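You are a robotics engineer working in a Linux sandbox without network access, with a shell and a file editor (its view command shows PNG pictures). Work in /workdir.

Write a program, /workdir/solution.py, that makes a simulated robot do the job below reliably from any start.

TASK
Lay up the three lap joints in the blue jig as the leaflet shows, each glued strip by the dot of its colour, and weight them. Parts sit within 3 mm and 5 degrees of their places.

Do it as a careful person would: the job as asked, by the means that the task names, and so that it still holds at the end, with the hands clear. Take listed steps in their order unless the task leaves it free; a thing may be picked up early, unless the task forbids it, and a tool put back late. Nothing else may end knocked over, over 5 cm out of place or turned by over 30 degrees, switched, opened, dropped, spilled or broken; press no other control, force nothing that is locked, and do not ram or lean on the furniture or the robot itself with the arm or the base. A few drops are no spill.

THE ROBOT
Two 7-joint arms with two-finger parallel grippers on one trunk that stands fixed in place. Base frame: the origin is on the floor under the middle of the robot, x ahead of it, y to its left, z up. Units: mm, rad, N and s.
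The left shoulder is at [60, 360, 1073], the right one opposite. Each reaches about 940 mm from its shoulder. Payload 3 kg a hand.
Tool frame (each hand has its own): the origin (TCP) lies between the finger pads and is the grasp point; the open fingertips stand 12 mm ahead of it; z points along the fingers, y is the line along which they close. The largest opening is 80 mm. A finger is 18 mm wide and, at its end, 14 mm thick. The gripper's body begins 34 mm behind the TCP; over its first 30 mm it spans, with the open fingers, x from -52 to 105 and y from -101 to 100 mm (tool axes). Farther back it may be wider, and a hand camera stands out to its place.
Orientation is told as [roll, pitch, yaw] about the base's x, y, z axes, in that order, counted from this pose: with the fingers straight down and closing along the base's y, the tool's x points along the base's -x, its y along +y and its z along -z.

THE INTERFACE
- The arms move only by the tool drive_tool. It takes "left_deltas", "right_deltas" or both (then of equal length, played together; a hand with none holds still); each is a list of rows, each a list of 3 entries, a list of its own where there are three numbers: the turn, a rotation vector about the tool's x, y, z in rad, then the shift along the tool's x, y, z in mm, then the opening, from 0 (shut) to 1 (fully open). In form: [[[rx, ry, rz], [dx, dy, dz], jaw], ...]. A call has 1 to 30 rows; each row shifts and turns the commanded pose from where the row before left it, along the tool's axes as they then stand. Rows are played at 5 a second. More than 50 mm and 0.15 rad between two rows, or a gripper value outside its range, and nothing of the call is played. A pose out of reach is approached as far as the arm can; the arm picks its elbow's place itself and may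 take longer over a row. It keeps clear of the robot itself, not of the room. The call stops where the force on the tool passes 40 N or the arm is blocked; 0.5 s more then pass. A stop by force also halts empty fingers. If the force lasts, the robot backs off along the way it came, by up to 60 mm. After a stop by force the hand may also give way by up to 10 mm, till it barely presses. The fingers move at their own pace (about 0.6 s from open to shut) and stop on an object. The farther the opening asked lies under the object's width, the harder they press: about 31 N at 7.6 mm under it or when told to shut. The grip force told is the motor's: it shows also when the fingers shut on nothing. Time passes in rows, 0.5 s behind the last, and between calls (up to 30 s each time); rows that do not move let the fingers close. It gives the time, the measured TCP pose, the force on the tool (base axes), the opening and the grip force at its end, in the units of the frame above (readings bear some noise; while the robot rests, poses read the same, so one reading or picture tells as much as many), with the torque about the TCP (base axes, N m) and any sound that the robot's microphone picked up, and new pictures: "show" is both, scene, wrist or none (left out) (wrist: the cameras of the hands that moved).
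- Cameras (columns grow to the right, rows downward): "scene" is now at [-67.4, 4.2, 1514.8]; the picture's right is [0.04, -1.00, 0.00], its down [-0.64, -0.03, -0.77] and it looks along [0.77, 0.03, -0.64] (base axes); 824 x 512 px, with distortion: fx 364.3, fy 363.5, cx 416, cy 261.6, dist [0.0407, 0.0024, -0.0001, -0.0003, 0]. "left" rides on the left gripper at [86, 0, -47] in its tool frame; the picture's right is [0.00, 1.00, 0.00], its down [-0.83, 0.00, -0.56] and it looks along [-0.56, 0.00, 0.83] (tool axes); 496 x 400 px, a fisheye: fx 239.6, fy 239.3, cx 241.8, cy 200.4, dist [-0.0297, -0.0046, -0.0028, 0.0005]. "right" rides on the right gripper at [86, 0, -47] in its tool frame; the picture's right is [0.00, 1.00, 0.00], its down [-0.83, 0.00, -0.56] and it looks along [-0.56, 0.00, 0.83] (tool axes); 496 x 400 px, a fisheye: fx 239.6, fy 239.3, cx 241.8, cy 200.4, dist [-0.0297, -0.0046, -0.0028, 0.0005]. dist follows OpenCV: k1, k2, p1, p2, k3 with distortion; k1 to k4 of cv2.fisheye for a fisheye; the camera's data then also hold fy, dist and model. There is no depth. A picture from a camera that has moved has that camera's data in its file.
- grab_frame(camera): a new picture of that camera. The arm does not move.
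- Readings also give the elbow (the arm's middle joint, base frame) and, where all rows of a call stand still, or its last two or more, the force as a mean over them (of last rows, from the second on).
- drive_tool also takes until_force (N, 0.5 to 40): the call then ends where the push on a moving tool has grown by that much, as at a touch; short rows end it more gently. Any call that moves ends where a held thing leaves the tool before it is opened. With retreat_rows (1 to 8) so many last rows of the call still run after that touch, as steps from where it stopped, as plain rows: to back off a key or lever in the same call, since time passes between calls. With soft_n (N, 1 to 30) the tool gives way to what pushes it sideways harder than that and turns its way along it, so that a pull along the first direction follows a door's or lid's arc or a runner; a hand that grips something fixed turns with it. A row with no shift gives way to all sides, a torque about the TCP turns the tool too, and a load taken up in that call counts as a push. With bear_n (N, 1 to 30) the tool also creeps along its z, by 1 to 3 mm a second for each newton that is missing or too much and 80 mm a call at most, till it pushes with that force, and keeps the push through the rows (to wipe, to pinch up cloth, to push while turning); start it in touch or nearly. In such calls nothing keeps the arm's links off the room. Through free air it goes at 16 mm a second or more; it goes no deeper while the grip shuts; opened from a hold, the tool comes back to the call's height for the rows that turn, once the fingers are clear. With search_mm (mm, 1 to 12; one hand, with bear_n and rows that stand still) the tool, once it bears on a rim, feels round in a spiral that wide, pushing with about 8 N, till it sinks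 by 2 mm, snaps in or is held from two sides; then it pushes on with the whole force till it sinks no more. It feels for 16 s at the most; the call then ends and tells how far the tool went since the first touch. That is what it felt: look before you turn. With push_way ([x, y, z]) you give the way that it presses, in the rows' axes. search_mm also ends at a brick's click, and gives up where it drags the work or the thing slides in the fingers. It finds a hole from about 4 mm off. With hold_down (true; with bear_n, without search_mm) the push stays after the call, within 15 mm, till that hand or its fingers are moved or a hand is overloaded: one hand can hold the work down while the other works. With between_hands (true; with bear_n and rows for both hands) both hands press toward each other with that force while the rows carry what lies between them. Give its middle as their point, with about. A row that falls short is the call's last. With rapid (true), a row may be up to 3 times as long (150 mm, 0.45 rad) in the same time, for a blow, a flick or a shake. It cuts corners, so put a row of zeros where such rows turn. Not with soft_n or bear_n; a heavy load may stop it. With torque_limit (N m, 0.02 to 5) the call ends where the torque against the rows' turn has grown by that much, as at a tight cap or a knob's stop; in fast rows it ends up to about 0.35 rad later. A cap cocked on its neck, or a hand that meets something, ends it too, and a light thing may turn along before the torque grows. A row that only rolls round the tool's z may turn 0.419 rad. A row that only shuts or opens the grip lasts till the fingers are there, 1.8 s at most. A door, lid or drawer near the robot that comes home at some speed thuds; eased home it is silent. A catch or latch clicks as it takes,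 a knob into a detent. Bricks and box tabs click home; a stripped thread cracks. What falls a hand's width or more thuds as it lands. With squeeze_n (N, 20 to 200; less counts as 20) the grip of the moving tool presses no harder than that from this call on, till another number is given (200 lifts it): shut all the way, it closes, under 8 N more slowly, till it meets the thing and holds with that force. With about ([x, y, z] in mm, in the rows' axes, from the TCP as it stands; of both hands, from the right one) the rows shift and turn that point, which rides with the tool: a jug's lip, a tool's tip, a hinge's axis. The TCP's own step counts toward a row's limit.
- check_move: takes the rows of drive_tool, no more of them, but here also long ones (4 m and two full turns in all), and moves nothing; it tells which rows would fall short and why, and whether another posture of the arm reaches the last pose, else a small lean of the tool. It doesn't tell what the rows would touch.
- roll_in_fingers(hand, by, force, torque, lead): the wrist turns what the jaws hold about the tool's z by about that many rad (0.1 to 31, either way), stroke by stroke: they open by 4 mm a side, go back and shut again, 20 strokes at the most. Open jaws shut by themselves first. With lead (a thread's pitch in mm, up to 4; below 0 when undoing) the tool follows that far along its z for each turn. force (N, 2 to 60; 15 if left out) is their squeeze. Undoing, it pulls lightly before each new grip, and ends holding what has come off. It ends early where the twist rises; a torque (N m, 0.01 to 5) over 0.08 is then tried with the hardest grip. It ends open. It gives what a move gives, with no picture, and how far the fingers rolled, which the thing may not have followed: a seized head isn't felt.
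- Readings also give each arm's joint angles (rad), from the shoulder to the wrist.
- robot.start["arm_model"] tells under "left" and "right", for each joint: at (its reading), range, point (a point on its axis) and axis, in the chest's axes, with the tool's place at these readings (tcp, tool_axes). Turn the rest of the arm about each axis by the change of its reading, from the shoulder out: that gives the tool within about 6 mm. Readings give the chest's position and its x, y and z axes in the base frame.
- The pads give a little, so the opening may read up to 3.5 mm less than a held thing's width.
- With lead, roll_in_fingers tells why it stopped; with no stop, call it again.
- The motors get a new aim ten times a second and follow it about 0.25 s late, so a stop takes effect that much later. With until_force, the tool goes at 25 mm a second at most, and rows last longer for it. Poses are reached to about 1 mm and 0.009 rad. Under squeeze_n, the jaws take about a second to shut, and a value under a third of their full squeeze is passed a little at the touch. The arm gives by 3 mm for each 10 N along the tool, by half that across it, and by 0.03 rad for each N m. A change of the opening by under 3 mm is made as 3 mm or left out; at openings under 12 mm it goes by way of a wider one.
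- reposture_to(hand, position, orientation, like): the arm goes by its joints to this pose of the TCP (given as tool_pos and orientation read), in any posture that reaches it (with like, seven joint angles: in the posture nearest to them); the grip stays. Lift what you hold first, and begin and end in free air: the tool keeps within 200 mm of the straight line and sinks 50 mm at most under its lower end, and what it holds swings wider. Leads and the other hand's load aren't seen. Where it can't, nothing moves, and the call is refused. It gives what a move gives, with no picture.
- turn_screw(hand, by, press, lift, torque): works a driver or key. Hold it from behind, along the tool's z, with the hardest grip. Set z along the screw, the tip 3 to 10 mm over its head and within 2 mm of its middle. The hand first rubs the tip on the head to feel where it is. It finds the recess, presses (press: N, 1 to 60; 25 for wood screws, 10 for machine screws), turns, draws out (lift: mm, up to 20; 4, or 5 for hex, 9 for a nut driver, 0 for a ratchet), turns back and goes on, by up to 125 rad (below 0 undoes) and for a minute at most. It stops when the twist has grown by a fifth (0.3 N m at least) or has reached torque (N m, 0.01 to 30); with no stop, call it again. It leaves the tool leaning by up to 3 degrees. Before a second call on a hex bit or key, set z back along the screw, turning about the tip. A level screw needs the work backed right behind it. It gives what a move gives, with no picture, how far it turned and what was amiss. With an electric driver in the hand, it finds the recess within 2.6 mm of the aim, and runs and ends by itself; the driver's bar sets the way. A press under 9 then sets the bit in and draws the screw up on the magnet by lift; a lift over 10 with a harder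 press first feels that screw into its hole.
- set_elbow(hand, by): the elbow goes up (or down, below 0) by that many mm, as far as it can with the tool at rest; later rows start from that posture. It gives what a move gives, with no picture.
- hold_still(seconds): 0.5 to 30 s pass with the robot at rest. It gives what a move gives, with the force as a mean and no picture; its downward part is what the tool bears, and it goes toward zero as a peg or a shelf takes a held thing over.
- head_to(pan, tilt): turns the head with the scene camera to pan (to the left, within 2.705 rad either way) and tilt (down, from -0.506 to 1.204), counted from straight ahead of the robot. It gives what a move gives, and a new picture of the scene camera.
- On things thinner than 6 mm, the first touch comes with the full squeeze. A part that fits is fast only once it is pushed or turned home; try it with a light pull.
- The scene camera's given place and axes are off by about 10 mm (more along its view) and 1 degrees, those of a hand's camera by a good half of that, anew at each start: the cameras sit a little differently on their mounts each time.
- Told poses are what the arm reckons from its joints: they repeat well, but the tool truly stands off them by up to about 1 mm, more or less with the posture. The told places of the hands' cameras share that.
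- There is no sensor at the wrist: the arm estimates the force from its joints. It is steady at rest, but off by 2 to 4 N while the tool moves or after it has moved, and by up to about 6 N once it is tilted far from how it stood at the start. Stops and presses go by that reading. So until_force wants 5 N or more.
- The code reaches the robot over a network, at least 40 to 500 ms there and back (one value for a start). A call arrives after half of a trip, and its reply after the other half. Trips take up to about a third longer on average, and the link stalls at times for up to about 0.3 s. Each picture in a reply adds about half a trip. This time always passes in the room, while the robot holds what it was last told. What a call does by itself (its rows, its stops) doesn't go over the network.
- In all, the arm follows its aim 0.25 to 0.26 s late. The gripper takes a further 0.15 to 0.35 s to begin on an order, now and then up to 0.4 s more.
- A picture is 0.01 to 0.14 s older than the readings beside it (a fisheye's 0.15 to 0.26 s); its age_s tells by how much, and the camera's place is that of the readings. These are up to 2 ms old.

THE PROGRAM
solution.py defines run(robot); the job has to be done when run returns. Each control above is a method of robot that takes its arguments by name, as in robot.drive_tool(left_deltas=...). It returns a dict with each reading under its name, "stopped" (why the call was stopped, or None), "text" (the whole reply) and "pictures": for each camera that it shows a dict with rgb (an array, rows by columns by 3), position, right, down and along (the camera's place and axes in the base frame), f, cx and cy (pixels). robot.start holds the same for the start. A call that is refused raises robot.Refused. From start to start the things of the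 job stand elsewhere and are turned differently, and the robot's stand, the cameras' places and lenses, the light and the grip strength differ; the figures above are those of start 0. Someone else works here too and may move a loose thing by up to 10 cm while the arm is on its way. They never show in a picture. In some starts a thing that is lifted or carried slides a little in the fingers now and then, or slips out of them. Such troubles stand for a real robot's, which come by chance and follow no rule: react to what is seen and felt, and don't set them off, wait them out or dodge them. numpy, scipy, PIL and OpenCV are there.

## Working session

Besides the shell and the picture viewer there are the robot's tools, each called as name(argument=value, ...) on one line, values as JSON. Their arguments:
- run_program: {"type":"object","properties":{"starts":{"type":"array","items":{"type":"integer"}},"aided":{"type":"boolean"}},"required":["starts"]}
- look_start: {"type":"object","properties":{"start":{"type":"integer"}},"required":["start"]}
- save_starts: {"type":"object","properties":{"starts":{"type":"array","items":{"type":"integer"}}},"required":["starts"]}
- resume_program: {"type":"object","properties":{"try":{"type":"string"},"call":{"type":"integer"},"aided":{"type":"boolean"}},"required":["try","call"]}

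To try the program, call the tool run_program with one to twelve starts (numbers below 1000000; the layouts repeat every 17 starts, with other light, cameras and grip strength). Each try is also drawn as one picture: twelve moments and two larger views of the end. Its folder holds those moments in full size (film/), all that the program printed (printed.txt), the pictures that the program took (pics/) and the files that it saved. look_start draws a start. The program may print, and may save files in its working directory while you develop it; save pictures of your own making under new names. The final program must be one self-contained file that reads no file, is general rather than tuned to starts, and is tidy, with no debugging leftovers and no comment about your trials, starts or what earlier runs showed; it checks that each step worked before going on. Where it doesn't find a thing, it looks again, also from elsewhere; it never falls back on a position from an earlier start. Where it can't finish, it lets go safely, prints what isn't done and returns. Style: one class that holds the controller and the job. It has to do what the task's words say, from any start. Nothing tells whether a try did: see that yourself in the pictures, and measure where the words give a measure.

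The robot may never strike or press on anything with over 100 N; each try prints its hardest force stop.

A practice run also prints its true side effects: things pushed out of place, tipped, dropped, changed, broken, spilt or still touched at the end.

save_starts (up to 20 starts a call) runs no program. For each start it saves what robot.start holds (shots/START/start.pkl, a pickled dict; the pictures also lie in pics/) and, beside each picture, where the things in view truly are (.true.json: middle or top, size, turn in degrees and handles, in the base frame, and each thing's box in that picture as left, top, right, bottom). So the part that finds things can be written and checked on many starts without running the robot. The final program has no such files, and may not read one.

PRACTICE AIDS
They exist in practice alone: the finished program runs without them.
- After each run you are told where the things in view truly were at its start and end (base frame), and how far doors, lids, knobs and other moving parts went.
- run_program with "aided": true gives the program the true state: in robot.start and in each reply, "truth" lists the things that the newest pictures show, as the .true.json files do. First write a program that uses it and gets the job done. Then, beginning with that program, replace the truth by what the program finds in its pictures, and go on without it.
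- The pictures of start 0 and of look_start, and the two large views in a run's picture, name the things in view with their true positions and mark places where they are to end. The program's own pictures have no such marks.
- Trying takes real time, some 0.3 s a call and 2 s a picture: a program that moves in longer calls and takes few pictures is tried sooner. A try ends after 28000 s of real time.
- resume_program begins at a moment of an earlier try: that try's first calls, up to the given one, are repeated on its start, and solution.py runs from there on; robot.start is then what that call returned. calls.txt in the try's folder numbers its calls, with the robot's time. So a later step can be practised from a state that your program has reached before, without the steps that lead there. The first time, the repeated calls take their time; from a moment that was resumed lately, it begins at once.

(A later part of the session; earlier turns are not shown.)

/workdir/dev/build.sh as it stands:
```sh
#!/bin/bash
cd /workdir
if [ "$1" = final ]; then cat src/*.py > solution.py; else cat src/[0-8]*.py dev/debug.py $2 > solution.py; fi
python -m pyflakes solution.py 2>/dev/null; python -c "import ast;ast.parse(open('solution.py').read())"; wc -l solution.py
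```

```bash
cd /workdir && cat src/60_job.py src/90_run.py; echo ------; cat dev/debug.py; echo -----; cat dev/off.py; echo ----; cat dev/brief.py; echo ---; cat dev/mont.py
```

```text
    # ------------------------------------------------------------------ taking a part

    def refind(self, part, views):
        """Correct a loose part's pose from closer pictures. Tells whether it is still where it was."""
        looks, lean = self.looks(part.kind, part.pose), 0.004 if part.level else 0.04
        start = self.best_of(looks, self.around(part.pose, x=(3, 1), y=(3, 1)), views[-1:])
        fit = self.fit(looks, start, views, (3, 3, 0.8, lean, lean, 0.05))
        if fit.support < 0.62 or gap(fit.pose, part.pose) > 6:
            return False
        part.pose = levelled(fit.pose) if part.level else fit.pose
        self.settle(part)
        return True

    def holding(self):
        """Whether the fingers are shut on something as wide as the load, which may be held aslant."""
        return -10 < self.reply[self.hand + "_width"] - 2 * SHAPES[self.load.kind].b < 2.5

    def take(self, plan):
        """Pick a part up as planned. Tells whether the fingers have closed on it."""
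        part = plan.part
        self.use(plan.hand)

        def grasp():
            return part.pose @ pose(yaw=plan.take_spin) @ plan.grip

        if not self.travel(raised(grasp(), 45), 2 * SHAPES[part.kind].b + JAW_PLAY):
            return False
        views = [self.look()]
        if not (self.refind(part, views) and self.nudge(raised(grasp(), 22), step=10, until_force=10)
                and self.refind(part, views + [self.look()])):
            return False
        self.nudge(raised(grasp(), 11), step=6, until_force=8)
        # Where the fingertips have next to no room, they feel for what the part lies on and stay just off it.
        room = self.clearance(self.ground(0, part), apply(grasp(), self.hand_cloud(part.kind)))
        if not self.nudge(raised(grasp(), -3 * (room < 1)), step=2, until_force=8):
            if self.tool[2, 3] - grasp()[2, 3] > 2.5:
                return False
            self.rise(1)
        self.set_opening(0.0)
        # The fingers centre the part between them and square it, but do not move it along their pads.
        held = inverse(plan.grip)
        held[[0, 2], 3] = apply(inverse(self.tool), part.pose[:3, 3])[[0, 2]]
        self.load = Record(kind=part.kind, gripped=held, held=held, source=self.tool @ held)
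        if not self.holding():
            self.let_go()
            return False
        self.loose = [other for other in self.loose if other is not part]
        self.rise(40, step=6)
        return True

    def let_go(self):
        """Open the fingers just enough, and draw them up."""
        self.set_opening(2 * SHAPES[self.load.kind].b + JAW_PLAY)
        self.load = None
        self.rise(40, step=8)

    def see_load(self, view):
        """Measure how the part lies in the fingers, where it may have slid. Tells whether it is still there."""
        if not self.holding():
            return False
        looks = "bare weight" if self.load.kind == "weight" else self.load.kind
        expected = view.tool @ self.load.gripped
        spread = (0.3, 0.4, 0.4, 0.006, 0.008, 0.001) if looks == "disc" else (1, 0.6, 0.6, 0.015, 0.025, 0.015)
        fit = max((self.fit(looks, view.tool @ start, [view], spread) for start in (self.load.gripped, self.load.held)),
                  key=lambda fit: fit.support - 0.02 * np.linalg.norm(fit.pose[:3, 3] - expected[:3, 3]))
        if fit.support < 0.85:
            slides = [view.tool @ slide @ self.load.gripped
                      for slide in self.around(np.eye(4), x=(16, 1), z=(20, 1), pitch=(0.4, 0.04))]
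            slid = self.fit(looks, self.best_of(looks, slides, [view]), [view], (2, 0.6, 2, 0.06, 0.06, 0.015))
            if slid.support > max(fit.support + 0.12, 0.6):
                fit, self.load.gripped = slid, inverse(view.tool) @ slid.pose
        if fit.support > 0.4:
            self.load.held = inverse(view.tool) @ fit.pose
        return True

    def set_aside(self):
        """Set the part in the hand down on a free stand, where it comes to lie level. Gives the place."""
        kind = self.load.kind
        self.see_load(self.look())
        grip = self.upright(kind, inverse(self.load.held))
        cost, stand, spin = self.best_spot(self.hand, kind, self.free_stands(kind), grip, self.hand_cloud(kind),
                                           [self.ground(margin) for margin in MARGINS])
        tool = stand @ pose(yaw=spin) @ grip if cost < np.inf else self.load.source @ inverse(self.load.held)
        above = 40 if kind == "weight" else 12
        if self.travel(raised(tool, above + 5)):
            self.nudge(raised(tool, above), step=10, until_force=8)
        if self.holding():
            self.lower(self.tool[2, 3] - tool[2, 3] + 20, step=2)
        self.let_go()
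        return tool[:2, 3]

    # ------------------------------------------------------------------ placing a part

    def screens(self, view, but=None):
        """What may hide the jig in a picture: the posts, the parts that are laid and the one in the hand."""
        post = np.array([-5.0, -5.0, -PLATE_DROP]), np.array([5.0, 5.0, POST_SHOULDER - 1])
        screens = [(self.jig @ pose(0, y), *post) for y in (POST_Y, -POST_Y)]
        screens += [self.screen(part.kind, part.pose) for part in self.laid() if part.kind != but]
        if self.load:
            screens.append(self.screen(self.load.kind, view.tool @ self.load.held))
        return screens

    def see_jig(self, view):
        """Correct the jig's pose from a close picture. Tells whether it was seen."""
        fit = self.fit("close jig", self.jig, [view], (1.5, 1.5, 0.7, 0.004, 0.004, 0.008), self.screens(view))
        if fit.support > 0.62:
            self.jig = levelled(fit.pose)
        return fit.support > 0.62

    def seek_jig(self):
        """Look for the jig from higher up, as it is not where it was."""
        known = self.jig
        for yaw, back in ((0, 40), (0.6, 0), (-0.6, 80)):
            view = self.look_at(known[:3, 3], yaw, 0, back, 190)
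            spotted = self.spot_jig(view, known[:2, 3], 640)
            self.jig = known if spotted is None else spotted @ pose(yaw=np.pi * (spotted[:3, 0] @ known[:3, 0] < 0))
            near = self.around(self.jig, x=(15, 1.5), y=(15, 1.5), yaw=(0.08, 0.02))
            self.jig = self.best_of("jig", near, [view], self.screens(view))
            if self.see_jig(view):
                return
        raise RuntimeError("the jig was not found again")

    def seat_pose(self, seat, view):
        """Where the part belongs: by the jig, but for a weight by its hole in the bar."""
        goal = self.jig @ seat.place
        if seat.kind == "weight":
            bar = next(part.pose for part in self.laid() if part.kind == "bar")
            fit = self.fit("bar", bar, [view], (0.6, 0.6, 0.4, 0.004, 0.004, 0.006), self.screens(view, but="bar"))
            if fit.support > 0.6:
                holes = apply(fit.pose, [(x, 0, 0) for x, _ in SHAPES["bar"].holes])
                goal[:2, 3] = min(holes[:, :2], key=lambda hole: np.linalg.norm(hole - goal[:2, 3]))
        return goal

    @staticmethod
    def offsets(kind, frame, goal):
        """How far a part's underside lies from where it would at the goal: at its middle, or near both ends."""
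        shape = SHAPES[kind]
        points = [(x, 0, -shape.height) for x in ((0,) if shape.round else (12 - shape.a, shape.a - 12))]
        return apply(frame, points) - apply(goal, points)

    def heights(self, goal):
        return self.offsets(self.load.kind, self.tool @ self.load.held, goal)[:, 2]

    def misfit(self, kind, frame, goal):
        return np.linalg.norm(self.offsets(kind, frame, goal)[:, :2], axis=1).max()

    def workable(self, goal):
        """Whether the hand can bring the part to the goal, as it holds it now."""
        tool = goal @ inverse(self.load.held)
        spare, twist = self.reach(self.hand, tool)
        return (spare > LEAST_SPARE - 5 and abs(twist) < TWIST_RANGE + 0.02
                and self.clearance(self.ground(0.3), apply(tool, self.hand_cloud(self.load.kind))) > -3)

    def approach(self, seat, spin):
        return self.travel(raised(self.jig @ seat.place @ pose(yaw=spin), seat.entry + 15) @ inverse(self.load.held))

    def align(self, seat, spin, shift):
        """Bring the part just above its pins, by what the hand's camera shows. Gives its goal pose, or None."""
        for turn in range(8):
            view = self.look()
            if not self.see_load(view):
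                return None
            if not self.see_jig(view):
                self.seek_jig()
                self.approach(seat, spin)
                continue
            goal, now = self.seat_pose(seat, view) @ pose(yaw=spin), view.tool @ self.load.held
            if not self.workable(goal):
                return None
            goal[:2, 3] += shift * unit(view.tool[:2, 0])
            above = self.heights(goal) - seat.entry
            if above.max() < 6 and self.misfit(seat.kind, now, goal) < 0.7 + 0.1 * turn:
                return goal
            height = seat.entry + (7 if above.max() > 15 else 3)
            self.nudge(raised(goal, height) @ inverse(self.load.held), step=8, until_force=10)
        return None

    def sink(self, seat, goal):
        """Lower the part for as long as it slides down its pins. Tells whether it got home."""
        heights = self.heights(goal)
        while True:
            self.lower(heights.min() + 2.5, step=1.5, force=9 if seat.kind in ("bar", "weight") else 7)
            if not self.see_load(self.look()):
                return False
            before, heights = heights, self.heights(goal)
            if heights.min() < 2 and heights.max() < seat.entry - 3:
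                return True
            if heights.max() > min(seat.entry, before.max()) - 1:
                return False

    def put(self, seat, spin):
        """Carry the part to its seat and lower it home. Tells whether it was let go there."""
        if not (self.holding() and self.approach(seat, spin)):
            return False
        # The camera judges least well along its view, so a part that meets a pin is tried nearer and farther.
        for shift in (0, 1.5, -1.5, 3, -3, 0):
            goal = self.align(seat, spin, shift)
            if goal is None:
                return False
            if self.sink(seat, goal):
                self.let_go()
                return True
            self.rise(max(seat.entry + 4 - self.heights(goal).min(), 3), step=4)
        return False

    def inspect(self, seat, spin):
        """Look whether the part that was let go lies in its seat, if need be from other sides too."""
        for yaw in (None, 0.0, 0.9, -0.9):
            view = self.look() if yaw is None else self.look_at((self.jig @ seat.place)[:3, 3], yaw, 0, 10, 130)
            if not self.see_jig(view):
                self.seek_jig()
                continue
            goal = self.jig @ seat.place @ pose(yaw=spin)
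            lean = 0.005 if seat.kind == "weight" else 0.02
            fit = self.fit(seat.kind, goal, [view], (2, 2, 1.5, lean, lean, 0.03))
            if fit.support > 0.6 and np.linalg.norm(self.offsets(seat.kind, fit.pose, goal), axis=1).max() < 3:
                seat.filled = True
                break
        return seat.filled

    # ------------------------------------------------------------------ the job

    def prepare(self):
        """Clear the view, measure the jig with both hands' cameras, read its dots and find the parts."""
        for self.hand in SIDE:
            self.park()
        self.jig = self.glimpse_jig()
        views = []
        for hand in ("right", "left"):
            self.use(hand)
            views += self.measure_jig(self.jig)
            self.scan(self.jig[:2, 3] + (0, 290 * SIDE[hand]))
        self.leaflet = self.find_leaflet(views)
        self.seats = self.list_seats(views)
        if not self.seats:
            raise RuntimeError("the colours of the jig's dots could not be read")
        self.search([])
        self.note_fixtures()

    def choose(self, seat):
        """The best plan for a seat: to lay a part in it, or else to get one onto a stand for a better grip."""
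        parts = self.parts_for(seat)
        for goal in (self.jig @ seat.place, None):
            plans = [self.plan(part, goal) for part in parts if goal is not None or not self.at_home(part)]
            if any(plans):
                return min(filter(None, plans), key=lambda plan: plan.cost - 20 * plan.part.support)
        raise RuntimeError(f"no part for the {seat.name} is in sight and in reach")

    def lay(self, seat):
        """Get a part into this seat, looking again and starting over where a step fails."""
        spots, self.failed_grasps = [], []
        for _ in range(12):
            self.search(spots)
            if any(self.apart(seat.kind, part.pose, self.jig @ seat.place) < 3 for part in self.parts_for(seat)):
                if self.inspect(seat, 0):
                    self.loose = self.distinct(self.loose)
                    return
            plan = self.choose(seat)
            spots = [plan.part.pose[:2, 3]]
            if not self.take(plan):
                self.failed_grasps.append(self.fingertips(plan.part.pose @ pose(yaw=plan.take_spin) @ plan.grip))
                self.scan(spots[0])
            elif not plan.aside and self.put(seat, plan.put_spin):
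                if self.inspect(seat, plan.put_spin):
                    return
                spots = [self.jig[:2, 3]]
            elif self.holding():
                spots.insert(0, self.set_aside())
            else:
                # The loss is felt some way after it happened.
                spots.insert(0, 0.7 * self.tool[:2, 3] + 0.3 * spots[0])
                self.load = None
        raise RuntimeError(f"the {seat.name} could not be laid")

    def run(self):
        try:
            self.prepare()
            for seat in self.seats:
                self.lay(seat)
            print("The three lap joints are laid up and weighted.")
        except (RuntimeError, self.robot.Refused) as trouble:
            print(f"Stopped: {trouble}.")
            print("Not done:", ", ".join(seat.name for seat in self.seats if not seat.filled) or "everything")
        if self.load and self.holding():
            self.set_aside()
        self.park()


def run(robot):
    LapJointJob(robot).run()
------


# ---- practice-only logging
import time as _time, pickle as _pickle, traceback as _tb
np.set_printoptions(precision=2, suppress=True, linewidth=200)
import builtins as _b
_log = open('log.txt', 'w')
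def print(*a):
    _b.print(*a, file=_log, flush=True)
    if not str(a[0]).startswith((' ', '==')): _b.print(*a)
def _n(f):
    v = numbers(f); return '[%.2f %.2f %.2f | %.1f %.1f %.1f]' % (*v[:3], *np.degrees(v[3:]))
class Debug(LapJointJob):
    count = 0; calls = 0; quiet = False; last_view = None; marks = []
    def drive(self, stances, step=40.0, **o):
        ok = super().drive(stances, step, **o)
        h = self.hand; r = self.reply; m = numbers(self.tool @ DOWN) - self.aim[h]; m[3:] = wrap(m[3:]) * 1000
        if not o.get('show'):
            print(f"   t{r['time_s']:.1f} {h[0]} {_n(self.tool @ DOWN)} miss {m.round(1)} F {r[h + '_ft_force']} w {r[h + '_width']} sp {self.reach(h, self.tool)[0]:.0f}",
                  '' if ok else 'NOT THERE ' + str(r['stopped'])[:110] + (' REACH' if 'out of reach' in r['text'] else ''),
                  ' '.join(l for l in r['text'].split('\n') if 'sound' in l.lower() or 'heard' in l.lower()))
        return ok
    def flush(self):
        v = self.last_view
        if v is None: return
        im = cv2.resize(np.clip(v.image, 0, 255).astype(np.uint8), None, fx=2, fy=2, interpolation=cv2.INTER_CUBIC)
        for kind, fr, scr in self.marks:
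            f = self.edges(v, kind, fr, 2, scr); at = self.project(v, apply(fr, f.own))
            for p, g in zip(at, f.good & (np.abs(f.offset) < 1.3)):
                cv2.circle(im, (int((p[0] + .5) * 2), int((p[1] + .5) * 2)), 1, (0, 255, 0) if g else (255, 0, 255), -1)
        cv2.putText(im, str(self.count), (8, 30), 0, 1, (255, 255, 0), 2)
        cv2.imwrite(f'v{self.count:03d}.jpg', im[..., ::-1])
        d = dict(vars(v)); d['image'] = None; d['slopes'] = {}
        _pickle.dump(dict(view=d, gain=self.gain, marks=self.marks, state=self.state, truth=self.truth), open(f'v{self.count:03d}.pkl', 'wb'))
        self.last_view = None
    def look(self):
        self.flush(); v = super().look(); self.count += 1; self.last_view = v; self.marks = []
        self.state = _pickle.dumps({k: x for k, x in vars(self).items() if k in ('aim', 'opening', 'hand', 'gain', 'mount', 'bench', 'jig', 'seats', 'loose', 'load', 'stands', 'fixtures', 'leaflet', 'failed_grasps')}); self.truth = self.reply.get('truth')
        if self.reply.get('truth') and self.load:
            T = [t for t in self.reply['truth'] if self.load.kind in t['name'].split()[-1]]
            if T:
                t = min(T, key=lambda t: np.linalg.norm(np.array(t['centre']) - v.tool[:3, 3])); print('      truth', t['name'], t['centre'], t['yaw'], t['tilt'], t['foot_top_z'])
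        return v
    def fit(self, kind, frame, views, spread, screens=(), reaches=(4, 2.5, 2)):
        f = super().fit(kind, frame, views, spread, screens, reaches)
        if not self.quiet:
            self.marks.append((kind, f.pose, screens))
            print(f"    v{self.count} fit {kind} {_n(f.pose)} d {_n(inverse(frame) @ f.pose)} sup {f.support:.2f}", np.array(list(f.shares.values())).round(1) if 'jig' not in kind else len(f.shares))
        return f
    def scan(self, spot, turn=0.0):
        self.quiet = True; t = _time.process_time(); super().scan(spot, turn); self.quiet = False
        print('  detect', spot, 'v%d' % self.count, '%.1fs' % (_time.process_time() - t), 'lacking', [s.name for s in self.lacking()])
        for p in self.loose:
            if not self.at_home(p): print('     ', p.kind, p.colour, p.glued, _n(p.pose), 'sup %.2f' % p.support, p.level)
            self.marks.append((self.looks(p.kind, p.pose), p.pose, ()))
    def find_leaflet(self, views):
        r = super().find_leaflet(views); print('  leaflet', _n(r[0][0] @ pose(-50)) if r else None); return r
    def plan(self, part, goal=None):
        t = _time.process_time(); r = super().plan(part, goal); t = _time.process_time() - t
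        if t > 3 or not r: print('   %splan' % ('' if r else '!!no '), 'aside' if goal is None else 'direct', '%.1fs' % t)
        return r
    def sink(self, seat, goal):
        r = super().sink(seat, goal); print(f'      sunk {r} {self.heights(goal).min():.1f} {self.heights(goal).max():.1f}'); return r
    def workable(self, goal):
        r = super().workable(goal)
        if not r: print('   !!unworkable')
        return r
    def see_load(self, view):
        g = self.load.gripped; r = super().see_load(view)
        if g is not self.load.gripped: print(f'   !!slid v{self.count}', _n(inverse(g) @ self.load.gripped))
        if not r: print(f'   !!load not seen v{self.count} holding', self.holding())
        return r
    def set_aside(self):
        print('   !!set aside'); return super().set_aside()
    def seek_jig(self):
        print('   !!seek jig'); return super().seek_jig()
    def inspect(self, seat, spin):
        r = super().inspect(seat, spin); k, f, _ = self.marks[-1]
        if k == seat.kind: print('      lies', np.linalg.norm(self.offsets(k, f, self.jig @ seat.place @ pose(yaw=spin)), axis=1).max().round(1))
        if not r: print('   !!inspect failed')
        return r
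    def match_jig(self, view, guess):
        self.quiet = True; f = super().match_jig(view, guess); self.quiet = False
        self.marks.append(('jig', f.pose, ())); print(f'    v{self.count} match', _n(f.pose), '%.2f' % f.support); return f
    def calibrate(self, *a):
        r = super().calibrate(*a); print('  calibrated', _n(r[0]), 'res %.2f' % r[1], _n(self.mount[self.hand])); return r
    def lay(self, seat):
        print('== LAY', seat.name); return super().lay(seat)
    def take(self, plan):
        print('  TAKE', plan.hand, 'cost %.1f' % plan.cost, 'grip', _n(plan.grip @ DOWN), 'spins', round(np.degrees(plan.take_spin)), round(np.degrees(plan.put_spin)), 'part', _n(plan.part.pose))
        r = super().take(plan); print('  taken' if r else '  TAKE FAILED'); return r
    def misfit(self, kind, frame, goal):
        m = super().misfit(kind, frame, goal); print('      misfit %.2f' % m, _n(inverse(goal) @ frame)); return m


def run(robot):
    job = Debug(robot)
    try:
        job.run()
    except Exception:
        print(_tb.format_exc())
    job.flush()
-----
import sys,pickle,time,glob; sys.path.insert(0,'/workdir/dev')
exec(''.join(open(f).read() for f in sorted(glob.glob('/workdir/src/[0-8]*.py'))))
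from lay import layout
np.set_printoptions(precision=2,suppress=True,linewidth=170)
def job():
    return LapJointJob(Record(start=pickle.load(open('/workdir/shots/0/start.pkl','rb'))))
def reply(l):
    h=l['hand']; r={'pictures':{h:l['pic']}}
    if h!='scene': r.update({h+'_tool_pos':l['pos'],h+'_orientation':l['ori'],h+'_width':l['w']})
    return r
def draw(j,v,items,scale=2):
    im=cv2.resize(np.clip(v.image,0,255).astype(np.uint8),None,fx=scale,fy=scale,interpolation=cv2.INTER_CUBIC)
    for it in items:
        kind,fr=it[:2]; scr=it[2] if len(it)>2 else ()
        f=j.edges(v,kind,fr,2,scr)
        at=j.project(v,apply(fr,f.own))
        for p,g in zip(at,f.good&(np.abs(f.offset)<1.3)):
            cv2.circle(im,(int((p[0]+.5)*scale),int((p[1]+.5)*scale)),1,(0,255,0) if g else (255,0,255),-1)
    return im
def save(ims,name='dev/a.png',cols=2):
    while len(ims)%cols: ims=ims+[np.zeros_like(ims[0])]
    cv2.imwrite(name,np.vstack([np.hstack(ims[i:i+cols]) for i in range(0,len(ims),cols)])[...,::-1])
def loadv(run,k):
    d=pickle.load(open(f'/workdir/runs/{run}/v{k:03d}.pkl','rb')); j=job(); vars(j).update(pickle.loads(d['state']))
    v=Record(**d['view']); v.slopes={}; j.truth=d.get('truth'); v.image=np.asarray(v.lens['rgb'],np.float32)*d['gain'][v.camera]
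    return j,v,d['marks']
def N(f):
    v=numbers(f); return '[%.2f %.2f %.2f | %.1f %.1f %.1f]'%(*v[:3],*np.degrees(v[3:]))
----
import sys,re,glob,os
verbose='-v' in sys.argv
runs=[r for a in sys.argv[1:] if a!='-v' for r in sorted(glob.glob(f'/workdir/runs/{a}*'),key=lambda r:int(r.split('start')[1]))]
for run in runs:
    L=open(f'{run}/log.txt').read().split('\n')
    lines=['']; odd=[False]
    def add(t,o=False): lines[-1]+=t; odd[-1]|=o
    for i,l in enumerate(L):
        if l.startswith('== LAY'): lines.append(l[7:].replace('of the ','').replace('on the ','').replace(' joint','')+':'); odd.append(False)
        elif l.startswith('  TAKE') and 'FAILED' not in l:
            m=re.search(r'TAKE (\w)\w+ cost (\S+) grip \[(\S+) \S+ \S+ \| (\S+) (\S+) (\S+)\]',l); add(f' {m[1]} c{m[2]} o{float(m[3]):.0f} r{float(m[4]):.0f} p{float(m[5]):.0f} y{float(m[6]):.0f} |')
        elif 'FAILED' in l: add(' TAKEFAIL',True)
        elif 'misfit' in l: add(' '+l.split()[1][:-1])
        elif 'NOT THERE' in l:
            touch='force on the tool changed' in l
            add(' stop' if touch else ' STOP('+l.split('NOT THERE')[1][:120]+')',not touch)
        elif 'fit ' in l and 'sup' in l and float(re.search(r'sup (\S+)',l)[1])<0.68:
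            add(' <%s %s %s>'%(l.split()[0],l.split()[2],re.search(r'sup (\S+)',l)[1]),float(re.search(r'sup (\S+)',l)[1])<0.62)
        elif l.startswith('  detect'): add(' SCAN',len(lines)>1)
        elif l.startswith('  calibrated'): add(' cal'+re.search(r'res (\S+)',l)[1])
        elif l.strip().startswith('!!'): add(' '+l.strip(),True)
        elif l.strip().startswith('sunk'): add(' '+l.strip().replace('True ','').replace('False','NOT'),'False' in l)
        elif l.strip().startswith('lies'): add(' '+l.strip(),float(l.split()[1])>2.2)
        elif l and not l.startswith(' '): lines.append(l); odd.append(not l.startswith('The three'))
        if 'ound' in l and 'heard' in l: add(' SOUND',True)
    print('##',os.path.basename(run),lines[0])
    for t,o in zip(lines[1:],odd[1:]):
        if o or verbose: print('  ',t)
---
import sys,cv2,numpy as np
run=sys.argv[1]; crop=None; ids=[]; cols=2; sc=1
for a in sys.argv[2:]:
    if a.startswith('c='): crop=[int(x) for x in a[2:].split(',')]
    elif a.startswith('n='): cols=int(a[2:])
    elif a.startswith('s='): sc=float(a[2:])
    else: ids.append(int(a))
ims=[cv2.imread(f'/workdir/runs/{run}/v{i:03d}.jpg') for i in ids]
if crop: ims=[cv2.putText(i[crop[1]:crop[3],crop[0]:crop[2]].copy(),str(k),(5,20),0,.6,(0,255,255),1) for i,k in zip(ims,ids)]
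ims=[cv2.resize(i,None,fx=sc,fy=sc,interpolation=cv2.INTER_CUBIC if sc>1 else cv2.INTER_AREA) for i in ims]
while len(ims)%cols: ims.append(ims[0]*0)
cv2.imwrite('/workdir/dev/a.png',np.vstack([np.hstack(ims[i:i+cols]) for i in range(0,len(ims),cols)]))
```

```bash
cd /workdir && cp -r src dev/src_v2 && dev/build.sh
```

```text
1392 solution.py
```

run_program(starts=[2,12,13], aided=true)

```text
start 2: the program ran to its end; ended at 377 s after 152 calls; force stops 0; side effects: none; picture: runs/014_start2/film.png
truly, at the start (base frame, mm): bonding jig middle [704.0, -164.0, 864.0], turned -172.0 degrees; glued aluminium strip middle [763.0, 86.0, 847.0], turned -92.0 degrees; spacer disc middle [699.0, -373.0, 847.0], turned -83.0 degrees; plain aluminium strip middle [766.0, 206.0, 847.0], turned -92.0 degrees; plunger weight middle [765.0, -364.0, 873.0], turned -83.0 degrees; glued copper strip middle [651.0, 209.0, 847.0], turned -92.0 degrees; spacer disc middle [706.0, -427.0, 847.0], turned -83.0 degrees; plain copper strip middle [705.0, 88.0, 847.0], turned -92.0 degrees; plunger weight middle [772.0, -419.0, 873.0], turned -83.0 degrees; glued laminate strip middle [709.0, 207.0, 847.0], turned -92.0 degrees; spacer disc middle [713.0, -482.0, 847.0], turned -83.0 degrees; plain laminate strip middle [647.0, 89.0, 847.0], turned -92.0 degrees; plunger weight middle [779.0, -474.0, 873.0], turned -83.0 degrees; guide bar middle [647.0, -435.0, 851.0], turned -83.0 degrees; parts board middle [702.0, -428.0, 853.0], turned -83.0 degrees
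truly, at the end (base frame, mm): bonding jig middle [704.0, -164.0, 864.0], turned -173.0 degrees; glued aluminium strip middle [740.0, -109.0, 855.0], turned -172.0 degrees; spacer disc middle [623.0, -174.0, 855.0], turned -36.0 degrees; plain aluminium strip middle [766.0, 206.0, 847.0], turned -92.0 degrees; plunger weight middle [769.0, -368.0, 873.0], turned -82.0 degrees; glued copper strip middle [747.0, -158.0, 855.0], turned -172.0 degrees; spacer disc middle [682.0, -437.0, 850.0], turned -152.0 degrees; plain copper strip middle [705.0, 88.0, 847.0], turned -92.0 degrees; plunger weight middle [777.0, -423.0, 873.0], turned -82.0 degrees; glued laminate strip middle [753.0, -208.0, 855.0], turned -173.0 degrees; spacer disc middle [630.0, -224.0, 855.0], turned -112.0 degrees; plain laminate strip middle [647.0, 89.0, 847.0], turned -92.0 degrees; plunger weight middle [784.0, -477.0, 873.0], turned -82.0 degrees; guide bar middle [651.0, -440.0, 851.0], turned -82.0 degrees; parts board middle [708.0, -433.0, 853.0], turned -82.0 degrees; small dumbbell middle [675.0, -749.0, 875.0], turned -90.0 degrees
truly, parts that move: second island drawer slides from 0 (shut) to 360 (open) mm: 0 at the start, 0 to 0 on the way, 0 at the end
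Stopped: no part for the disc of the silver joint is in sight and in reach.
Not done: disc of the silver joint, plain green strip, plain orange strip, plain silver strip, guide bar, weight on the green joint, weight on the orange joint, weight on the silver joint

start 12: the program ran to its end; ended at 572 s after 303 calls; force stops 0; side effects: none; picture: runs/014_start12/film.png
truly, at the start (base frame, mm): bonding jig middle [760.0, 0.0, 864.0], turned -90.0 degrees; glued aluminium strip middle [841.0, 219.0, 847.0], turned -88.0 degrees; spacer disc middle [750.0, -253.0, 847.0], turned -92.0 degrees; plain aluminium strip middle [837.0, 338.0, 847.0], turned -88.0 degrees; plunger weight middle [816.0, -255.0, 873.0], turned -92.0 degrees; glued copper strip middle [721.0, 335.0, 847.0], turned -88.0 degrees; spacer disc middle [748.0, -308.0, 847.0], turned -92.0 degrees; plain copper strip middle [783.0, 217.0, 847.0], turned -88.0 degrees; plunger weight middle [814.0, -310.0, 873.0], turned -92.0 degrees; glued laminate strip middle [779.0, 337.0, 847.0], turned -88.0 degrees; spacer disc middle [747.0, -363.0, 847.0], turned -92.0 degrees; plain laminate strip middle [725.0, 215.0, 847.0], turned -88.0 degrees; plunger weight middle [813.0, -365.0, 873.0], turned -92.0 degrees; guide bar middle [688.0, -306.0, 851.0], turned -92.0 degrees; parts board middle [775.0, 277.0, 838.0], turned -88.0 degrees; parts board middle [744.0, -308.0, 853.0], turned -92.0 degrees
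truly, at the end (base frame, mm): bonding jig middle [760.0, 0.0, 864.0], turned -90.0 degrees; glued aluminium strip middle [710.0, 44.0, 855.0], turned -90.0 degrees; plain aluminium strip middle [710.0, -43.0, 858.0], turned -90.0 degrees; plunger weight middle [759.0, -1.0, 892.0], turned -104.0 degrees; glued copper strip middle [761.0, 43.0, 855.0], turned -90.0 degrees; plain copper strip middle [760.0, -43.0, 858.0], turned -90.0 degrees; plunger weight middle [709.0, -1.0, 892.0], turned -98.0 degrees; glued laminate strip middle [811.0, 44.0, 855.0], turned -90.0 degrees; spacer disc middle [810.0, -82.0, 855.0], turned -50.0 degrees; plain laminate strip middle [810.0, -44.0, 858.0], turned -90.0 degrees; plunger weight middle [810.0, 0.0, 892.0], turned -110.0 degrees; guide bar middle [760.0, 0.0, 885.0], turned -180.0 degrees; small dumbbell middle [725.0, -599.0, 875.0], turned -90.0 degrees; small dumbbell middle [725.0, -653.0, 875.0], turned -90.0 degrees
truly, parts that move: second island drawer slides from 0 (shut) to 360 (open) mm: 0 at the start, 0 to 0 on the way, 0 at the end
The three lap joints are laid up and weighted.

start 13: the program ran to its end; ended at 590 s after 301 calls; force stops 0; side effects: none; picture: runs/014_start13/film.png
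truly, at the start (base frame, mm): bonding jig middle [760.0, 0.0, 864.0], turned -90.0 degrees; glued aluminium strip middle [829.0, 232.0, 847.0], turned -88.0 degrees; spacer disc middle [800.0, -236.0, 847.0], turned -95.0 degrees; plain aluminium strip middle [825.0, 352.0, 847.0], turned -88.0 degrees; plunger weight middle [866.0, -242.0, 873.0], turned -95.0 degrees; glued copper strip middle [709.0, 349.0, 847.0], turned -88.0 degrees; spacer disc middle [795.0, -290.0, 847.0], turned -95.0 degrees; plain copper strip middle [771.0, 230.0, 847.0], turned -88.0 degrees; plunger weight middle [860.0, -296.0, 873.0], turned -95.0 degrees; glued laminate strip middle [767.0, 350.0, 847.0], turned -88.0 degrees; spacer disc middle [790.0, -345.0, 847.0], turned -95.0 degrees; plain laminate strip middle [713.0, 229.0, 847.0], turned -88.0 degrees; plunger weight middle [855.0, -351.0, 873.0], turned -95.0 degrees; guide bar middle [735.0, -285.0, 851.0], turned -95.0 degrees; parts board middle [763.0, 290.0, 838.0], turned -88.0 degrees
truly, at the end (base frame, mm): bonding jig middle [760.0, 0.0, 864.0], turned -90.0 degrees; glued aluminium strip middle [710.0, 44.0, 855.0], turned -90.0 degrees; plain aluminium strip middle [710.0, -43.0, 858.0], turned -90.0 degrees; plunger weight middle [711.0, 1.0, 892.0], turned -66.0 degrees; glued copper strip middle [760.0, 44.0, 855.0], turned -90.0 degrees; plain copper strip middle [760.0, -43.0, 858.0], turned -90.0 degrees; plunger weight middle [761.0, 0.0, 892.0], turned -96.0 degrees; glued laminate strip middle [810.0, 44.0, 855.0], turned -90.0 degrees; plain laminate strip middle [810.0, -44.0, 858.0], turned -90.0 degrees; plunger weight middle [811.0, 1.0, 892.0], turned -107.0 degrees; guide bar middle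 [761.0, 0.0, 885.0], turned -180.0 degrees; small dumbbell middle [725.0, -599.0, 875.0], turned -90.0 degrees; small dumbbell middle [725.0, -653.0, 875.0], turned -90.0 degrees
truly, parts that move: second island drawer slides from 0 (shut) to 360 (open) mm: 0 at the start, 0 to 0 on the way, 0 at the end
The three lap joints are laid up and weighted.
```

```bash
cd /workdir && python dev/brief.py 014 -v; awk '/== LAY disc of the silver/{f=1} f' runs/014_start2/log.txt | head -70 | cut -c1-220
```

```text
## 014_start2  cal0.17 SCAN cal0.19 SCAN
   glued green strip: r c28.7 o2 r-6 p-25 y2 | 0.4 sunk -0.4 -0.3 lies 0.7
   glued orange strip: r c12.2 o2 r0 p-15 y0 | 2.0 0.3 sunk -0.0 0.4 lies 0.6
   glued silver strip: l c13.2 o6 r0 p20 y180 | 0.2 sunk -0.2 -0.1 lies 1.1
   disc green: !!no plan direct 3.5s r c7.3 o0 r0 p-0 y0 | 0.0 sunk 0.0 0.0 lies 0.5
   disc orange: !!no plan direct 3.5s r c8.8 o-2 r0 p-10 y0 | TAKEFAIL SCAN !!no plan direct 4.2s !!no plan direct 4.1s r c9.7 o0 r0 p-0 y0 | 0.1 stop <v52 disc 0.56> sunk 0.2 0.2 lies 0.2
   disc silver: !!no plan direct 4.3s !!no plan direct 4.2s !!no plan aside 4.2s !!no plan aside 4.3s
   Stopped: no part for the disc of the silver joint is in sight and in reach.
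   Not done: disc of the silver joint, plain green strip, plain orange strip, plain silver strip, guide bar, weight on the green joint, weight on the orange joint, weight on the silver joint
## 014_start12  cal0.25 SCAN cal0.13 SCAN SCAN
   glued green strip: l c9.0 o18 r0 p-10 y180 | 1.9 0.9 stop sunk -0.3 0.4 lies 1.7
   glued orange strip: l c2.3 o14 r0 p-0 y180 | 0.8 sunk -0.8 -0.7 lies 1.6
   glued silver strip: l c5.1 o14 r0 p-0 y180 | 0.6 sunk -0.9 -0.7 lies 1.8
   disc green: r c9.6 o-1 r0 p-10 y0 | 0.5 sunk 0.4 0.4 lies 0.4
   disc orange: r c6.6 o0 r0 p-0 y0 | 0.4 sunk -0.6 -0.6 lies 0.4
   disc silver: r c6.8 o-1 r0 p-10 y0 | 0.5 sunk -0.0 -0.0 lies 0.5
   plain green strip: l c23.7 o6 r-6 p30 y177 | 0.9 0.2 sunk -1.0 0.2 lies 1.0
   plain orange strip: l c10.9 o-6 r0 p-10 y0 | 0.1 sunk -0.5 0.1 lies 1.4
   plain silver strip: !!no plan direct 2.7s l c11.8 o14 r0 p-0 y0 | 0.2 sunk -0.3 -0.0 lies 1.1
   guide bar: r c2.8 o0 r0 p-5 y0 | <v83 bar 0.63> 1.1 0.4 <v86 bar 0.53> <v86 bar 0.66> <v86 bar 0.63> sunk -0.6 -0.0 lies 0.8
   weight green: r c5.8 o-1 r0 p-15 y0 | <v90 bare 0.67> <v90 bare 0.67> !!slid v90 [1.42 0.13 0.03 | 0.2 0.3 0.0] 0.3 <v93 bare 0.52> <v93 bare 0.51> <v93 bare 0.37> sunk 0.8 0.8 lies 0.7
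   weight orange: r c1.4 o-0 r0 p-5 y0 | 0.9 0.1 <v101 bare 0.59> <v101 bare 0.59> <v101 bare 0.53> sunk 0.7 0.7 lies 0.8
   weight silver: r c0.2 o0 r0 p-0 y0 | 0.9 0.0 <v109 bare 0.66> <v109 bare 0.65> <v109 bare 0.65> sunk 0.8 0.8 lies 1.3
   The three lap joints are laid up and weighted.
## 014_start13  cal0.14 SCAN cal0.14 SCAN
   glued green strip: l c9.0 o30 r0 p-10 y180 | 0.2 sunk -0.6 -0.2 lies 1.6
   glued orange strip: !!no plan direct 2.8s l c2.3 o14 r0 p-0 y180 | 0.4 sunk -0.8 -0.7 lies 1.4
   glued silver strip: l c10.6 o18 r7 p5 y-179 | 0.5 sunk -0.7 -0.6 lies 1.0
   disc green: !!no plan direct 3.2s !!no plan direct 3.2s r c10.7 o-2 r0 p-10 y0 | 0.3 stop sunk 0.9 0.9 lies 1.4
   disc orange: !!no plan direct 3.3s !!no plan direct 3.2s r c6.6 o0 r0 p-0 y0 | 0.4 stop sunk 0.8 0.8 lies 1.6
   disc silver: !!no plan direct 3.1s !!no plan direct 3.1s r c8.8 o-2 r0 p-10 y0 | <v50 disc 0.41> <v50 disc 0.41> !!slid v50 [13.70 0.22 -3.60 | -1.2 -8.3 0.0] 0.5 stop <v53 disc 0.57> <v53 disc 0.61> !!slid v53 [-9.16 0.16 5.36 | -0.8 -19.2 -0.5] stop !!slid v54 [-1.26 -0.03 0.76 | -0.2 -22.1 -0.9] stop stop sunk NOT 2.9 2.9 6.1 0.4 sunk -1.9 -1.9 lies 0.5
   plain green strip: l c23.7 o6 r-6 p30 y177 | 0.4 !!slid v66 [0.58 0.19 1.08 | -3.5 2.8 0.7] sunk -0.7 2.0 lies 1.3
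   plain orange strip: l c10.9 o-6 r0 p-10 y0 | 0.4 sunk -0.5 -0.0 lies 1.3
   plain silver strip: !!no plan direct 2.8s l c12.1 o10 r0 p-0 y0 | 0.1 sunk 0.1 0.1 lies 1.0
   guide bar: r c2.8 o0 r0 p-5 y0 | <v84 bar 0.67> <v84 bar 0.67> !!slid v84 [-0.03 0.77 -0.42 | 0.1 -0.3 -0.0] 0.5 sunk -0.1 0.1 lies 0.7
   weight green: r c5.8 o-1 r0 p-15 y0 | 0.0 sunk 1.3 1.3 lies 1.3
   weight orange: r c2.6 o-1 r0 p-10 y0 | 0.5 <v101 bare 0.62> <v101 bare 0.58> <v101 bare 0.60> sunk 1.4 1.4 lies 1.4
   weight silver: r c2.8 o-1 r0 p-10 y0 | 0.4 <v108 bare 0.63> <v108 bare 0.56> <v108 bare 0.66> sunk 1.4 1.4 lies 1.0
   The three lap joints are laid up and weighted.
== LAY disc of the silver joint
   !!no plan direct 4.3s
   !!no plan direct 4.2s
   !!no plan aside 4.2s
   !!no plan aside 4.3s
Stopped: no part for the disc of the silver joint is in sight and in reach.
Not done: disc of the silver joint, plain green strip, plain orange strip, plain silver strip, guide bar, weight on the green joint, weight on the orange joint, weight on the silver joint
   t373.4 r [623.10 -174.40 927.70 | 0.0 0.1 13.3] miss [-0.3 -0.1 -0.9  0.   0.   0. ] F [1.5, 0.2, -1.3] w 33.3 sp 210  
   t377.1 r [429.30 -479.60 1130.40 | -0.1 -0.1 0.0] miss [-0.7  0.4  0.4 -2.  -1.   0. ] F [3.2, 0.3, -2.9] w 80.0 sp 320  
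```

```bash
cd /workdir && awk '/== LAY disc of the green/{f=1} f' runs/014_start2/log.txt | head -90 | cut -c1-230; grep -n "leaflet" runs/014*/log.txt
```

```text
== LAY disc of the green joint
   !!no plan direct 3.5s
  TAKE right cost 7.3 grip [0.00 0.00 4.00 | 0.0 -0.0 0.0] spins 42 186 part [713.15 -482.78 848.27 | 0.0 -0.0 -0.0]
   t217.6 l [746.00 -107.00 931.60 | -0.1 20.0 -172.6] miss [-0.8  0.9  1.2  6.7 -0.1  4.2] F [2.1, 0.3, -0.6] w 33.9 sp 25  
   t224.4 l [429.60 481.00 1129.30 | -0.1 -0.0 0.1] miss [-0.4  1.  -0.7 -2.   0.   1. ] F [1.7, -0.9, -2.2] w 80.0 sp 319  
   t225.3 r [431.00 -480.70 1127.90 | 0.3 0.1 0.1] miss [ 1.  -0.7 -2.1  5.   2.   2. ] F [1.6, 0.2, -0.5] w 79.5 sp 319  
   t229.1 r [714.80 -482.10 925.00 | 0.2 0.1 42.0] miss [ 1.7  0.7 -2.8  3.   2.   0.2] F [1.5, -0.1, 0.6] w 33.4 sp 138  
    v35 fit disc [713.30 -481.89 848.08 | 0.0 0.0 -0.0] d [0.15 -0.10 -0.19 | 0.0 0.0 0.0] sup 1.00 [1. 1.]
   t232.7 r [713.20 -482.10 875.80 | 0.1 -0.0 41.9] miss [ 1.1  0.7 -2.   1.   0.  -1.8] F [2.0, 1.4, 1.0] w 33.4 sp 143  
    v36 fit disc [713.20 -481.79 848.22 | -0.0 0.0 -0.0] d [-0.11 0.10 -0.04 | -0.0 0.0 -0.0] sup 1.00 [1. 1.]
   t234.9 r [713.50 -481.60 863.10 | 0.1 -0.0 42.0] miss [ 1.4  1.2 -2.7  2.   0.   0.2] F [1.4, 0.5, 0.7] w 33.4 sp 142  
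   t236.8 r [713.70 -481.60 852.40 | 0.1 -0.0 41.9] miss [ 1.6  1.2 -2.4  2.   0.  -1.8] F [1.1, 1.7, 1.6] w 33.4 sp 142  
   t238.1 r [713.70 -481.60 852.40 | 0.1 -0.0 41.9] miss [ 1.6  1.2 -2.4  2.   0.  -1.8] F [1.0, 1.7, 1.7] w 22.7 sp 142  
   t240.1 r [713.40 -481.70 892.00 | 0.1 -0.0 42.0] miss [ 1.3  1.1 -2.8  2.   0.   0.2] F [1.6, 1.1, -2.6] w 22.6 sp 142  
  taken
   t243.4 r [630.80 -224.10 926.20 | 0.2 0.1 14.2] miss [ 0.8  0.1 -1.6  4.   2.   8.2] F [0.5, -0.1, -1.8] w 22.6 sp 217  
      truth spacer disc [630.0, -224.0, 921.0] -111.0 0 [920.0, 923.0]
    v37 fit disc [630.44 -223.90 922.63 | 0.3 0.3 13.7] d [0.31 -0.18 0.57 | 0.0 0.2 -0.0] sup 0.98 [1. 1.]
    v37 fit disc [630.44 -223.90 922.63 | 0.3 0.3 13.7] d [0.31 -0.18 0.57 | 0.0 0.2 -0.0] sup 0.98 [1. 1.]
    v37 fit close jig [704.17 -164.74 854.03 | -0.1 -0.0 -172.8] d [-0.65 0.95 -0.22 | -0.1 -0.0 -0.5] sup 0.91 27
   t247.0 r [629.40 -224.50 878.40 | -0.4 -0.3 13.2] miss [ 0.4  0.7 -1.4  1.7  3.7 -0. ] F [2.9, 1.2, 0.4] w 22.6 sp 223  
      truth spacer disc [629.0, -225.0, 874.0] -112.0 1 [872.0, 875.0]
    v38 fit disc [629.03 -224.58 874.65 | -0.4 -0.1 13.2] d [0.21 0.01 0.29 | 0.0 0.2 0.0] sup 0.96 [1.  0.9]
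    v38 fit disc [629.15 -224.67 874.68 | -0.4 0.1 13.2] d [-0.01 0.07 -0.26 | 0.0 0.2 -0.0] sup 0.96 [1.  0.9]
    v38 fit close jig [703.87 -164.66 854.11 | -0.0 -0.0 -172.9] d [0.29 -0.12 0.08 | -0.0 -0.0 -0.1] sup 0.89 27
   t248.8 r [629.60 -224.40 874.30 | 0.1 -0.4 13.2] miss [ 0.6  0.8 -1.5  2.   1.7 -0. ] F [2.3, 2.0, 1.3] w 22.6 sp 223  
      truth spacer disc [629.0, -224.0, 869.0] -112.0 1 [868.0, 871.0]
    v39 fit disc [629.25 -224.35 870.51 | 0.1 -0.3 13.2] d [0.14 0.13 0.14 | 0.0 0.2 -0.0] sup 0.96 [1.  0.9]
    v39 fit disc [629.32 -224.33 870.50 | 0.1 -0.1 13.2] d [0.01 0.11 -0.15 | 0.0 0.1 -0.0] sup 0.96 [1.  0.9]
    v39 fit close jig [703.66 -164.69 854.29 | -0.1 -0.1 -172.8] d [0.21 -0.00 0.19 | -0.1 -0.1 0.0] sup 0.90 24
      misfit 0.08 [-0.01 0.07 13.71 | 0.1 -0.3 0.0]
   t252.7 r [629.80 -224.30 860.50 | 0.2 -0.4 13.2] miss [ 0.8  0.9  0.9  3.   1.7 -0. ] F [0.5, 1.9, 5.0] w 22.6 sp 223  
      truth spacer disc [630.0, -224.0, 856.0] -112.0 0 [854.0, 857.0]
    v40 fit disc [629.61 -224.38 856.81 | 0.2 -0.1 13.2] d [0.27 -0.05 0.44 | 0.0 0.3 0.0] sup 0.92 [0.9 0.9]
    v40 fit disc [629.67 -224.32 856.79 | 0.2 -0.0 13.2] d [0.20 -0.13 0.28 | 0.0 0.2 0.0] sup 0.92 [0.9 0.9]
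      sunk True 0.0 0.0
   t255.1 r [629.80 -224.30 860.50 | 0.1 -0.4 13.2] miss [ 0.8  0.9  0.9  2.   1.7 -0. ] F [1.7, 2.5, 0.9] w 32.6 sp 223  
   t257.0 r [629.60 -224.30 898.10 | 0.1 -0.4 13.2] miss [ 0.6  0.9 -1.5  2.   1.7 -0. ] F [3.6, 2.4, -2.3] w 32.6 sp 222  
    v41 fit close jig [703.92 -164.72 854.04 | -0.1 -0.1 -172.8] d [-0.26 0.07 -0.25 | -0.1 -0.1 0.0] sup 0.88 28
    v41 fit disc [629.91 -224.31 856.19 | 0.1 0.5 13.2] d [0.37 0.12 -0.35 | 0.1 0.5 -0.0] sup 0.89 [1.  0.8]
      lies 0.5
== LAY disc of the orange joint
   !!no plan direct 3.5s
  TAKE right cost 8.8 grip [-1.88 0.00 11.08 | 0.0 -10.0 0.0] spins 30 186 part [706.42 -427.99 848.27 | 0.0 -0.0 -0.1]
   t266.2 r [706.20 -427.20 926.50 | 0.2 -10.1 30.2] miss [ 1.4  1.7 -2.6  3.  -2.5  5.5] F [2.1, -2.4, -1.0] w 32.6 sp 184  
    v42 fit disc [706.42 -427.40 848.07 | 0.0 0.0 -0.1] d [-0.00 -0.40 -0.19 | 0.0 0.0 0.0] sup 1.00 [1. 1.]
   t270.4 r [705.20 -428.30 881.40 | 0.2 -10.1 29.7] miss [ 1.4  0.6 -2.7  3.  -1.5  6.2] F [1.6, -0.6, 1.4] w 32.6 sp 186  
    v43 fit disc [706.21 -427.43 848.48 | 0.0 0.1 -0.1] d [-0.21 -0.04 0.22 | 0.0 0.1 -0.0] sup 1.00 [1. 1.]
   t272.7 r [704.60 -428.50 869.40 | 0.2 -10.1 29.7] miss [ 1.8  1.4 -2.7  3.  -1.5  6.2] F [0.7, -0.1, 0.3] w 32.6 sp 187  
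   t274.6 r [704.60 -428.50 860.50 | 0.2 -10.1 29.7] miss [ 1.8  1.4 -1.6  3.  -1.5  6.2] F [1.8, -0.1, 0.7] w 32.6 sp 187  
   t276.0 r [705.30 -426.00 868.10 | 0.3 -10.4 29.8] miss [ 2.5  3.9  6.   5.  -7.5  7.2] F [-0.6, 5.6, 11.2] w 2.4 sp 187  
   t278.1 r [705.10 -425.70 868.40 | 0.2 -10.5 29.8] miss [ 2.3  4.2  6.3  4.  -8.5  7.2] F [3.4, 0.9, -1.2] w 33.3 sp 188  
   t280.0 r [704.20 -428.50 899.90 | 0.5 -10.0 29.3] miss [ 1.4  1.4 -2.2  9.   0.5 -0.8] F [1.7, 0.4, -1.1] w 33.3 sp 186  
  TAKE FAILED
   t281.0 r [704.40 -429.10 927.30 | 0.4 -10.1 29.3] miss [ 1.6  0.8 -1.8  7.  -1.5 -0.8] F [1.7, -0.3, -0.5] w 33.3 sp 185  
   t284.1 r [688.60 -427.40 998.30 | 0.4 5.9 0.3] miss [ 2.2  0.6 -1.5  7.   3.   5. ] F [1.3, 0.6, -0.7] w 79.8 sp 136  
   t287.1 r [622.60 -453.90 977.90 | 0.3 -17.2 17.2] miss [ 2.2  0.7 -1.9  6.   0.   0. ] F [4.6, -0.2, 2.0] w 79.8 sp 280  
   t290.5 r [703.40 -435.10 957.50 | 0.1 -0.2 57.4] miss [ 2.4  1.3 -2.3  2.  -3.   2. ] F [0.3, -1.0, -0.1] w 79.8 sp 152  
  detect [ 706.42 -427.99] v46 46.9s lacking []
      disc None False [703.11 -377.74 848.69 | 0.0 0.0 3.4] sup 1.00 True
      weight None False [782.57 -478.42 905.90 | 0.0 -2.7 -0.0] sup 0.95 False
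      weight None False [768.84 -369.59 906.04 | 1.2 -0.5 0.0] sup 0.94 False
      weight None False [776.14 -423.97 906.18 | 0.0 0.0 1.5] sup 0.88 True
      disc None False [632.48 -196.89 831.69 | 0.0 0.0 -0.0] sup 0.88 True
      bar None False [650.74 -439.89 855.23 | 0.0 0.0 97.5] sup 0.87 True
      disc None False [630.84 -216.67 849.85 | 0.0 0.0 -0.0] sup 0.81 True
   !!no plan direct 4.2s
   !!no plan direct 4.1s
  TAKE right cost 9.7 grip [0.00 0.00 9.70 | 0.0 -0.0 0.0] spins 324 186 part [703.11 -377.74 848.69 | 0.0 0.0 3.4]
   t322.2 r [703.10 -435.40 957.20 | 0.2 -0.2 57.5] miss [ 2.1  1.  -2.6  4.  -3.   4. ] F [0.6, -0.7, -1.3] w 79.8 sp 152  
   t326.5 r [704.20 -376.90 927.00 | 0.3 0.3 -32.5] miss [ 1.1  0.8 -1.6  6.   5.   1.7] F [1.1, -1.0, -0.5] w 33.0 sp 159  
    v47 fit disc [703.36 -377.92 848.32 | 0.0 0.0 3.4] d [0.24 -0.19 -0.37 | 0.0 0.0 0.0] sup 1.00 [1. 1.]
   t330.0 r [703.90 -378.00 879.70 | -0.6 -0.1 -32.7] miss [ 1.8  0.7 -1.9 -1.3  6.7  6.4] F [0.5, 0.2, -0.5] w 33.0 sp 162  
    v48 fit disc [703.52 -377.78 848.59 | 0.0 0.0 3.4] d [-0.83 0.13 0.27 | 0.0 0.0 0.0] sup 1.00 [1. 1.]
   t332.0 r [703.70 -377.90 869.50 | 0.1 -0.3 -32.7] miss [ 1.6  0.8 -2.1  2.   3.7  7.4] F [0.1, 0.6, 0.8] w 33.0 sp 165  
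   t334.3 r [703.90 -378.20 856.20 | -0.1 0.1 -32.7] miss [ 1.8  0.5 -1.4 -2.   2.   6.4] F [2.1, -0.9, 1.9] w 33.0 sp 163  
   t335.5 r [703.80 -377.80 856.00 | 0.3 0.3 -32.7] miss [ 1.7  0.9 -1.6  5.   5.   6.4] F [3.3, -0.8, 2.1] w 22.2 sp 163  
   t337.6 r [704.00 -378.20 895.70 | 0.3 0.4 -32.7] miss [ 1.9  0.5 -1.9  5.   7.   6.4] F [0.5, -0.2, -1.6] w 22.2 sp 162  
  taken
   t340.4 r [624.50 -175.40 927.70 | 0.4 -0.0 13.4] miss [ 1.  -0.5 -0.9  7.   0.   3.6] F [0.6, -0.5, 0.1] w 22.2 sp 210  
      truth spacer disc [624.0, -175.0, 919.0] -36.0 1 [918.0, 921.0]
    v49 fit disc [624.23 -174.78 920.06 | 0.5 0.1 13.3] d [-0.09 -0.18 -0.33 | 0.0 0.1 -0.0] sup 0.96 [1.  0.9]
    v49 fit disc [624.23 -174.78 920.06 | 0.5 0.1 13.3] d [-0.09 -0.18 -0.33 | 0.0 0.1 -0.0] sup 0.96 [1.  0.9]
    v49 fit close jig [703.65 -164.82 853.65 | -0.1 0.0 -172.9] d [0.29 0.07 -0.40 | -0.1 0.0 -0.1] sup 0.91 27
   t343.9 r [623.30 -175.00 882.90 | 0.0 0.1 13.3] miss [ 0.8 -0.1 -0.7  8.7  2.   1.6] F [1.7, 0.6, 0.3] w 22.2 sp 214  
      truth spacer disc [623.0, -175.0, 875.0] -36.0 0 [873.0, 877.0]
    v50 fit disc [623.25 -175.05 875.88 | 0.0 0.2 13.3] d [0.05 -0.11 -0.01 | 0.0 0.1 -0.0] sup 1.00 [1. 1.]
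    v50 fit disc [623.28 -175.09 875.83 | 0.1 0.3 13.3] d [0.16 0.03 0.27 | 0.0 0.1 -0.0] sup 0.96 [1.  0.9]
    v50 fit close jig [703.72 -164.86 853.73 | -0.0 -0.1 -172.9] d [-0.07 0.05 0.08 | -0.0 -0.1 -0.0] sup 0.89 24
   t345.8 r [623.30 -174.70 877.70 | 0.0 0.1 13.3] miss [ 0.8  0.2 -0.9  8.7  2.   1.6] F [1.7, 1.2, 0.0] w 22.2 sp 214  
runs/014_start12/log.txt:49:  leaflet [945.61 -32.65 830.06 | 0.0 -0.0 2.0]
runs/014_start13/log.txt:54:  leaflet [914.09 93.81 830.20 | 0.0 -0.0 8.0]
runs/014_start2/log.txt:50:  leaflet [881.67 -209.54 829.77 | 0.0 -0.0 5.0]
```

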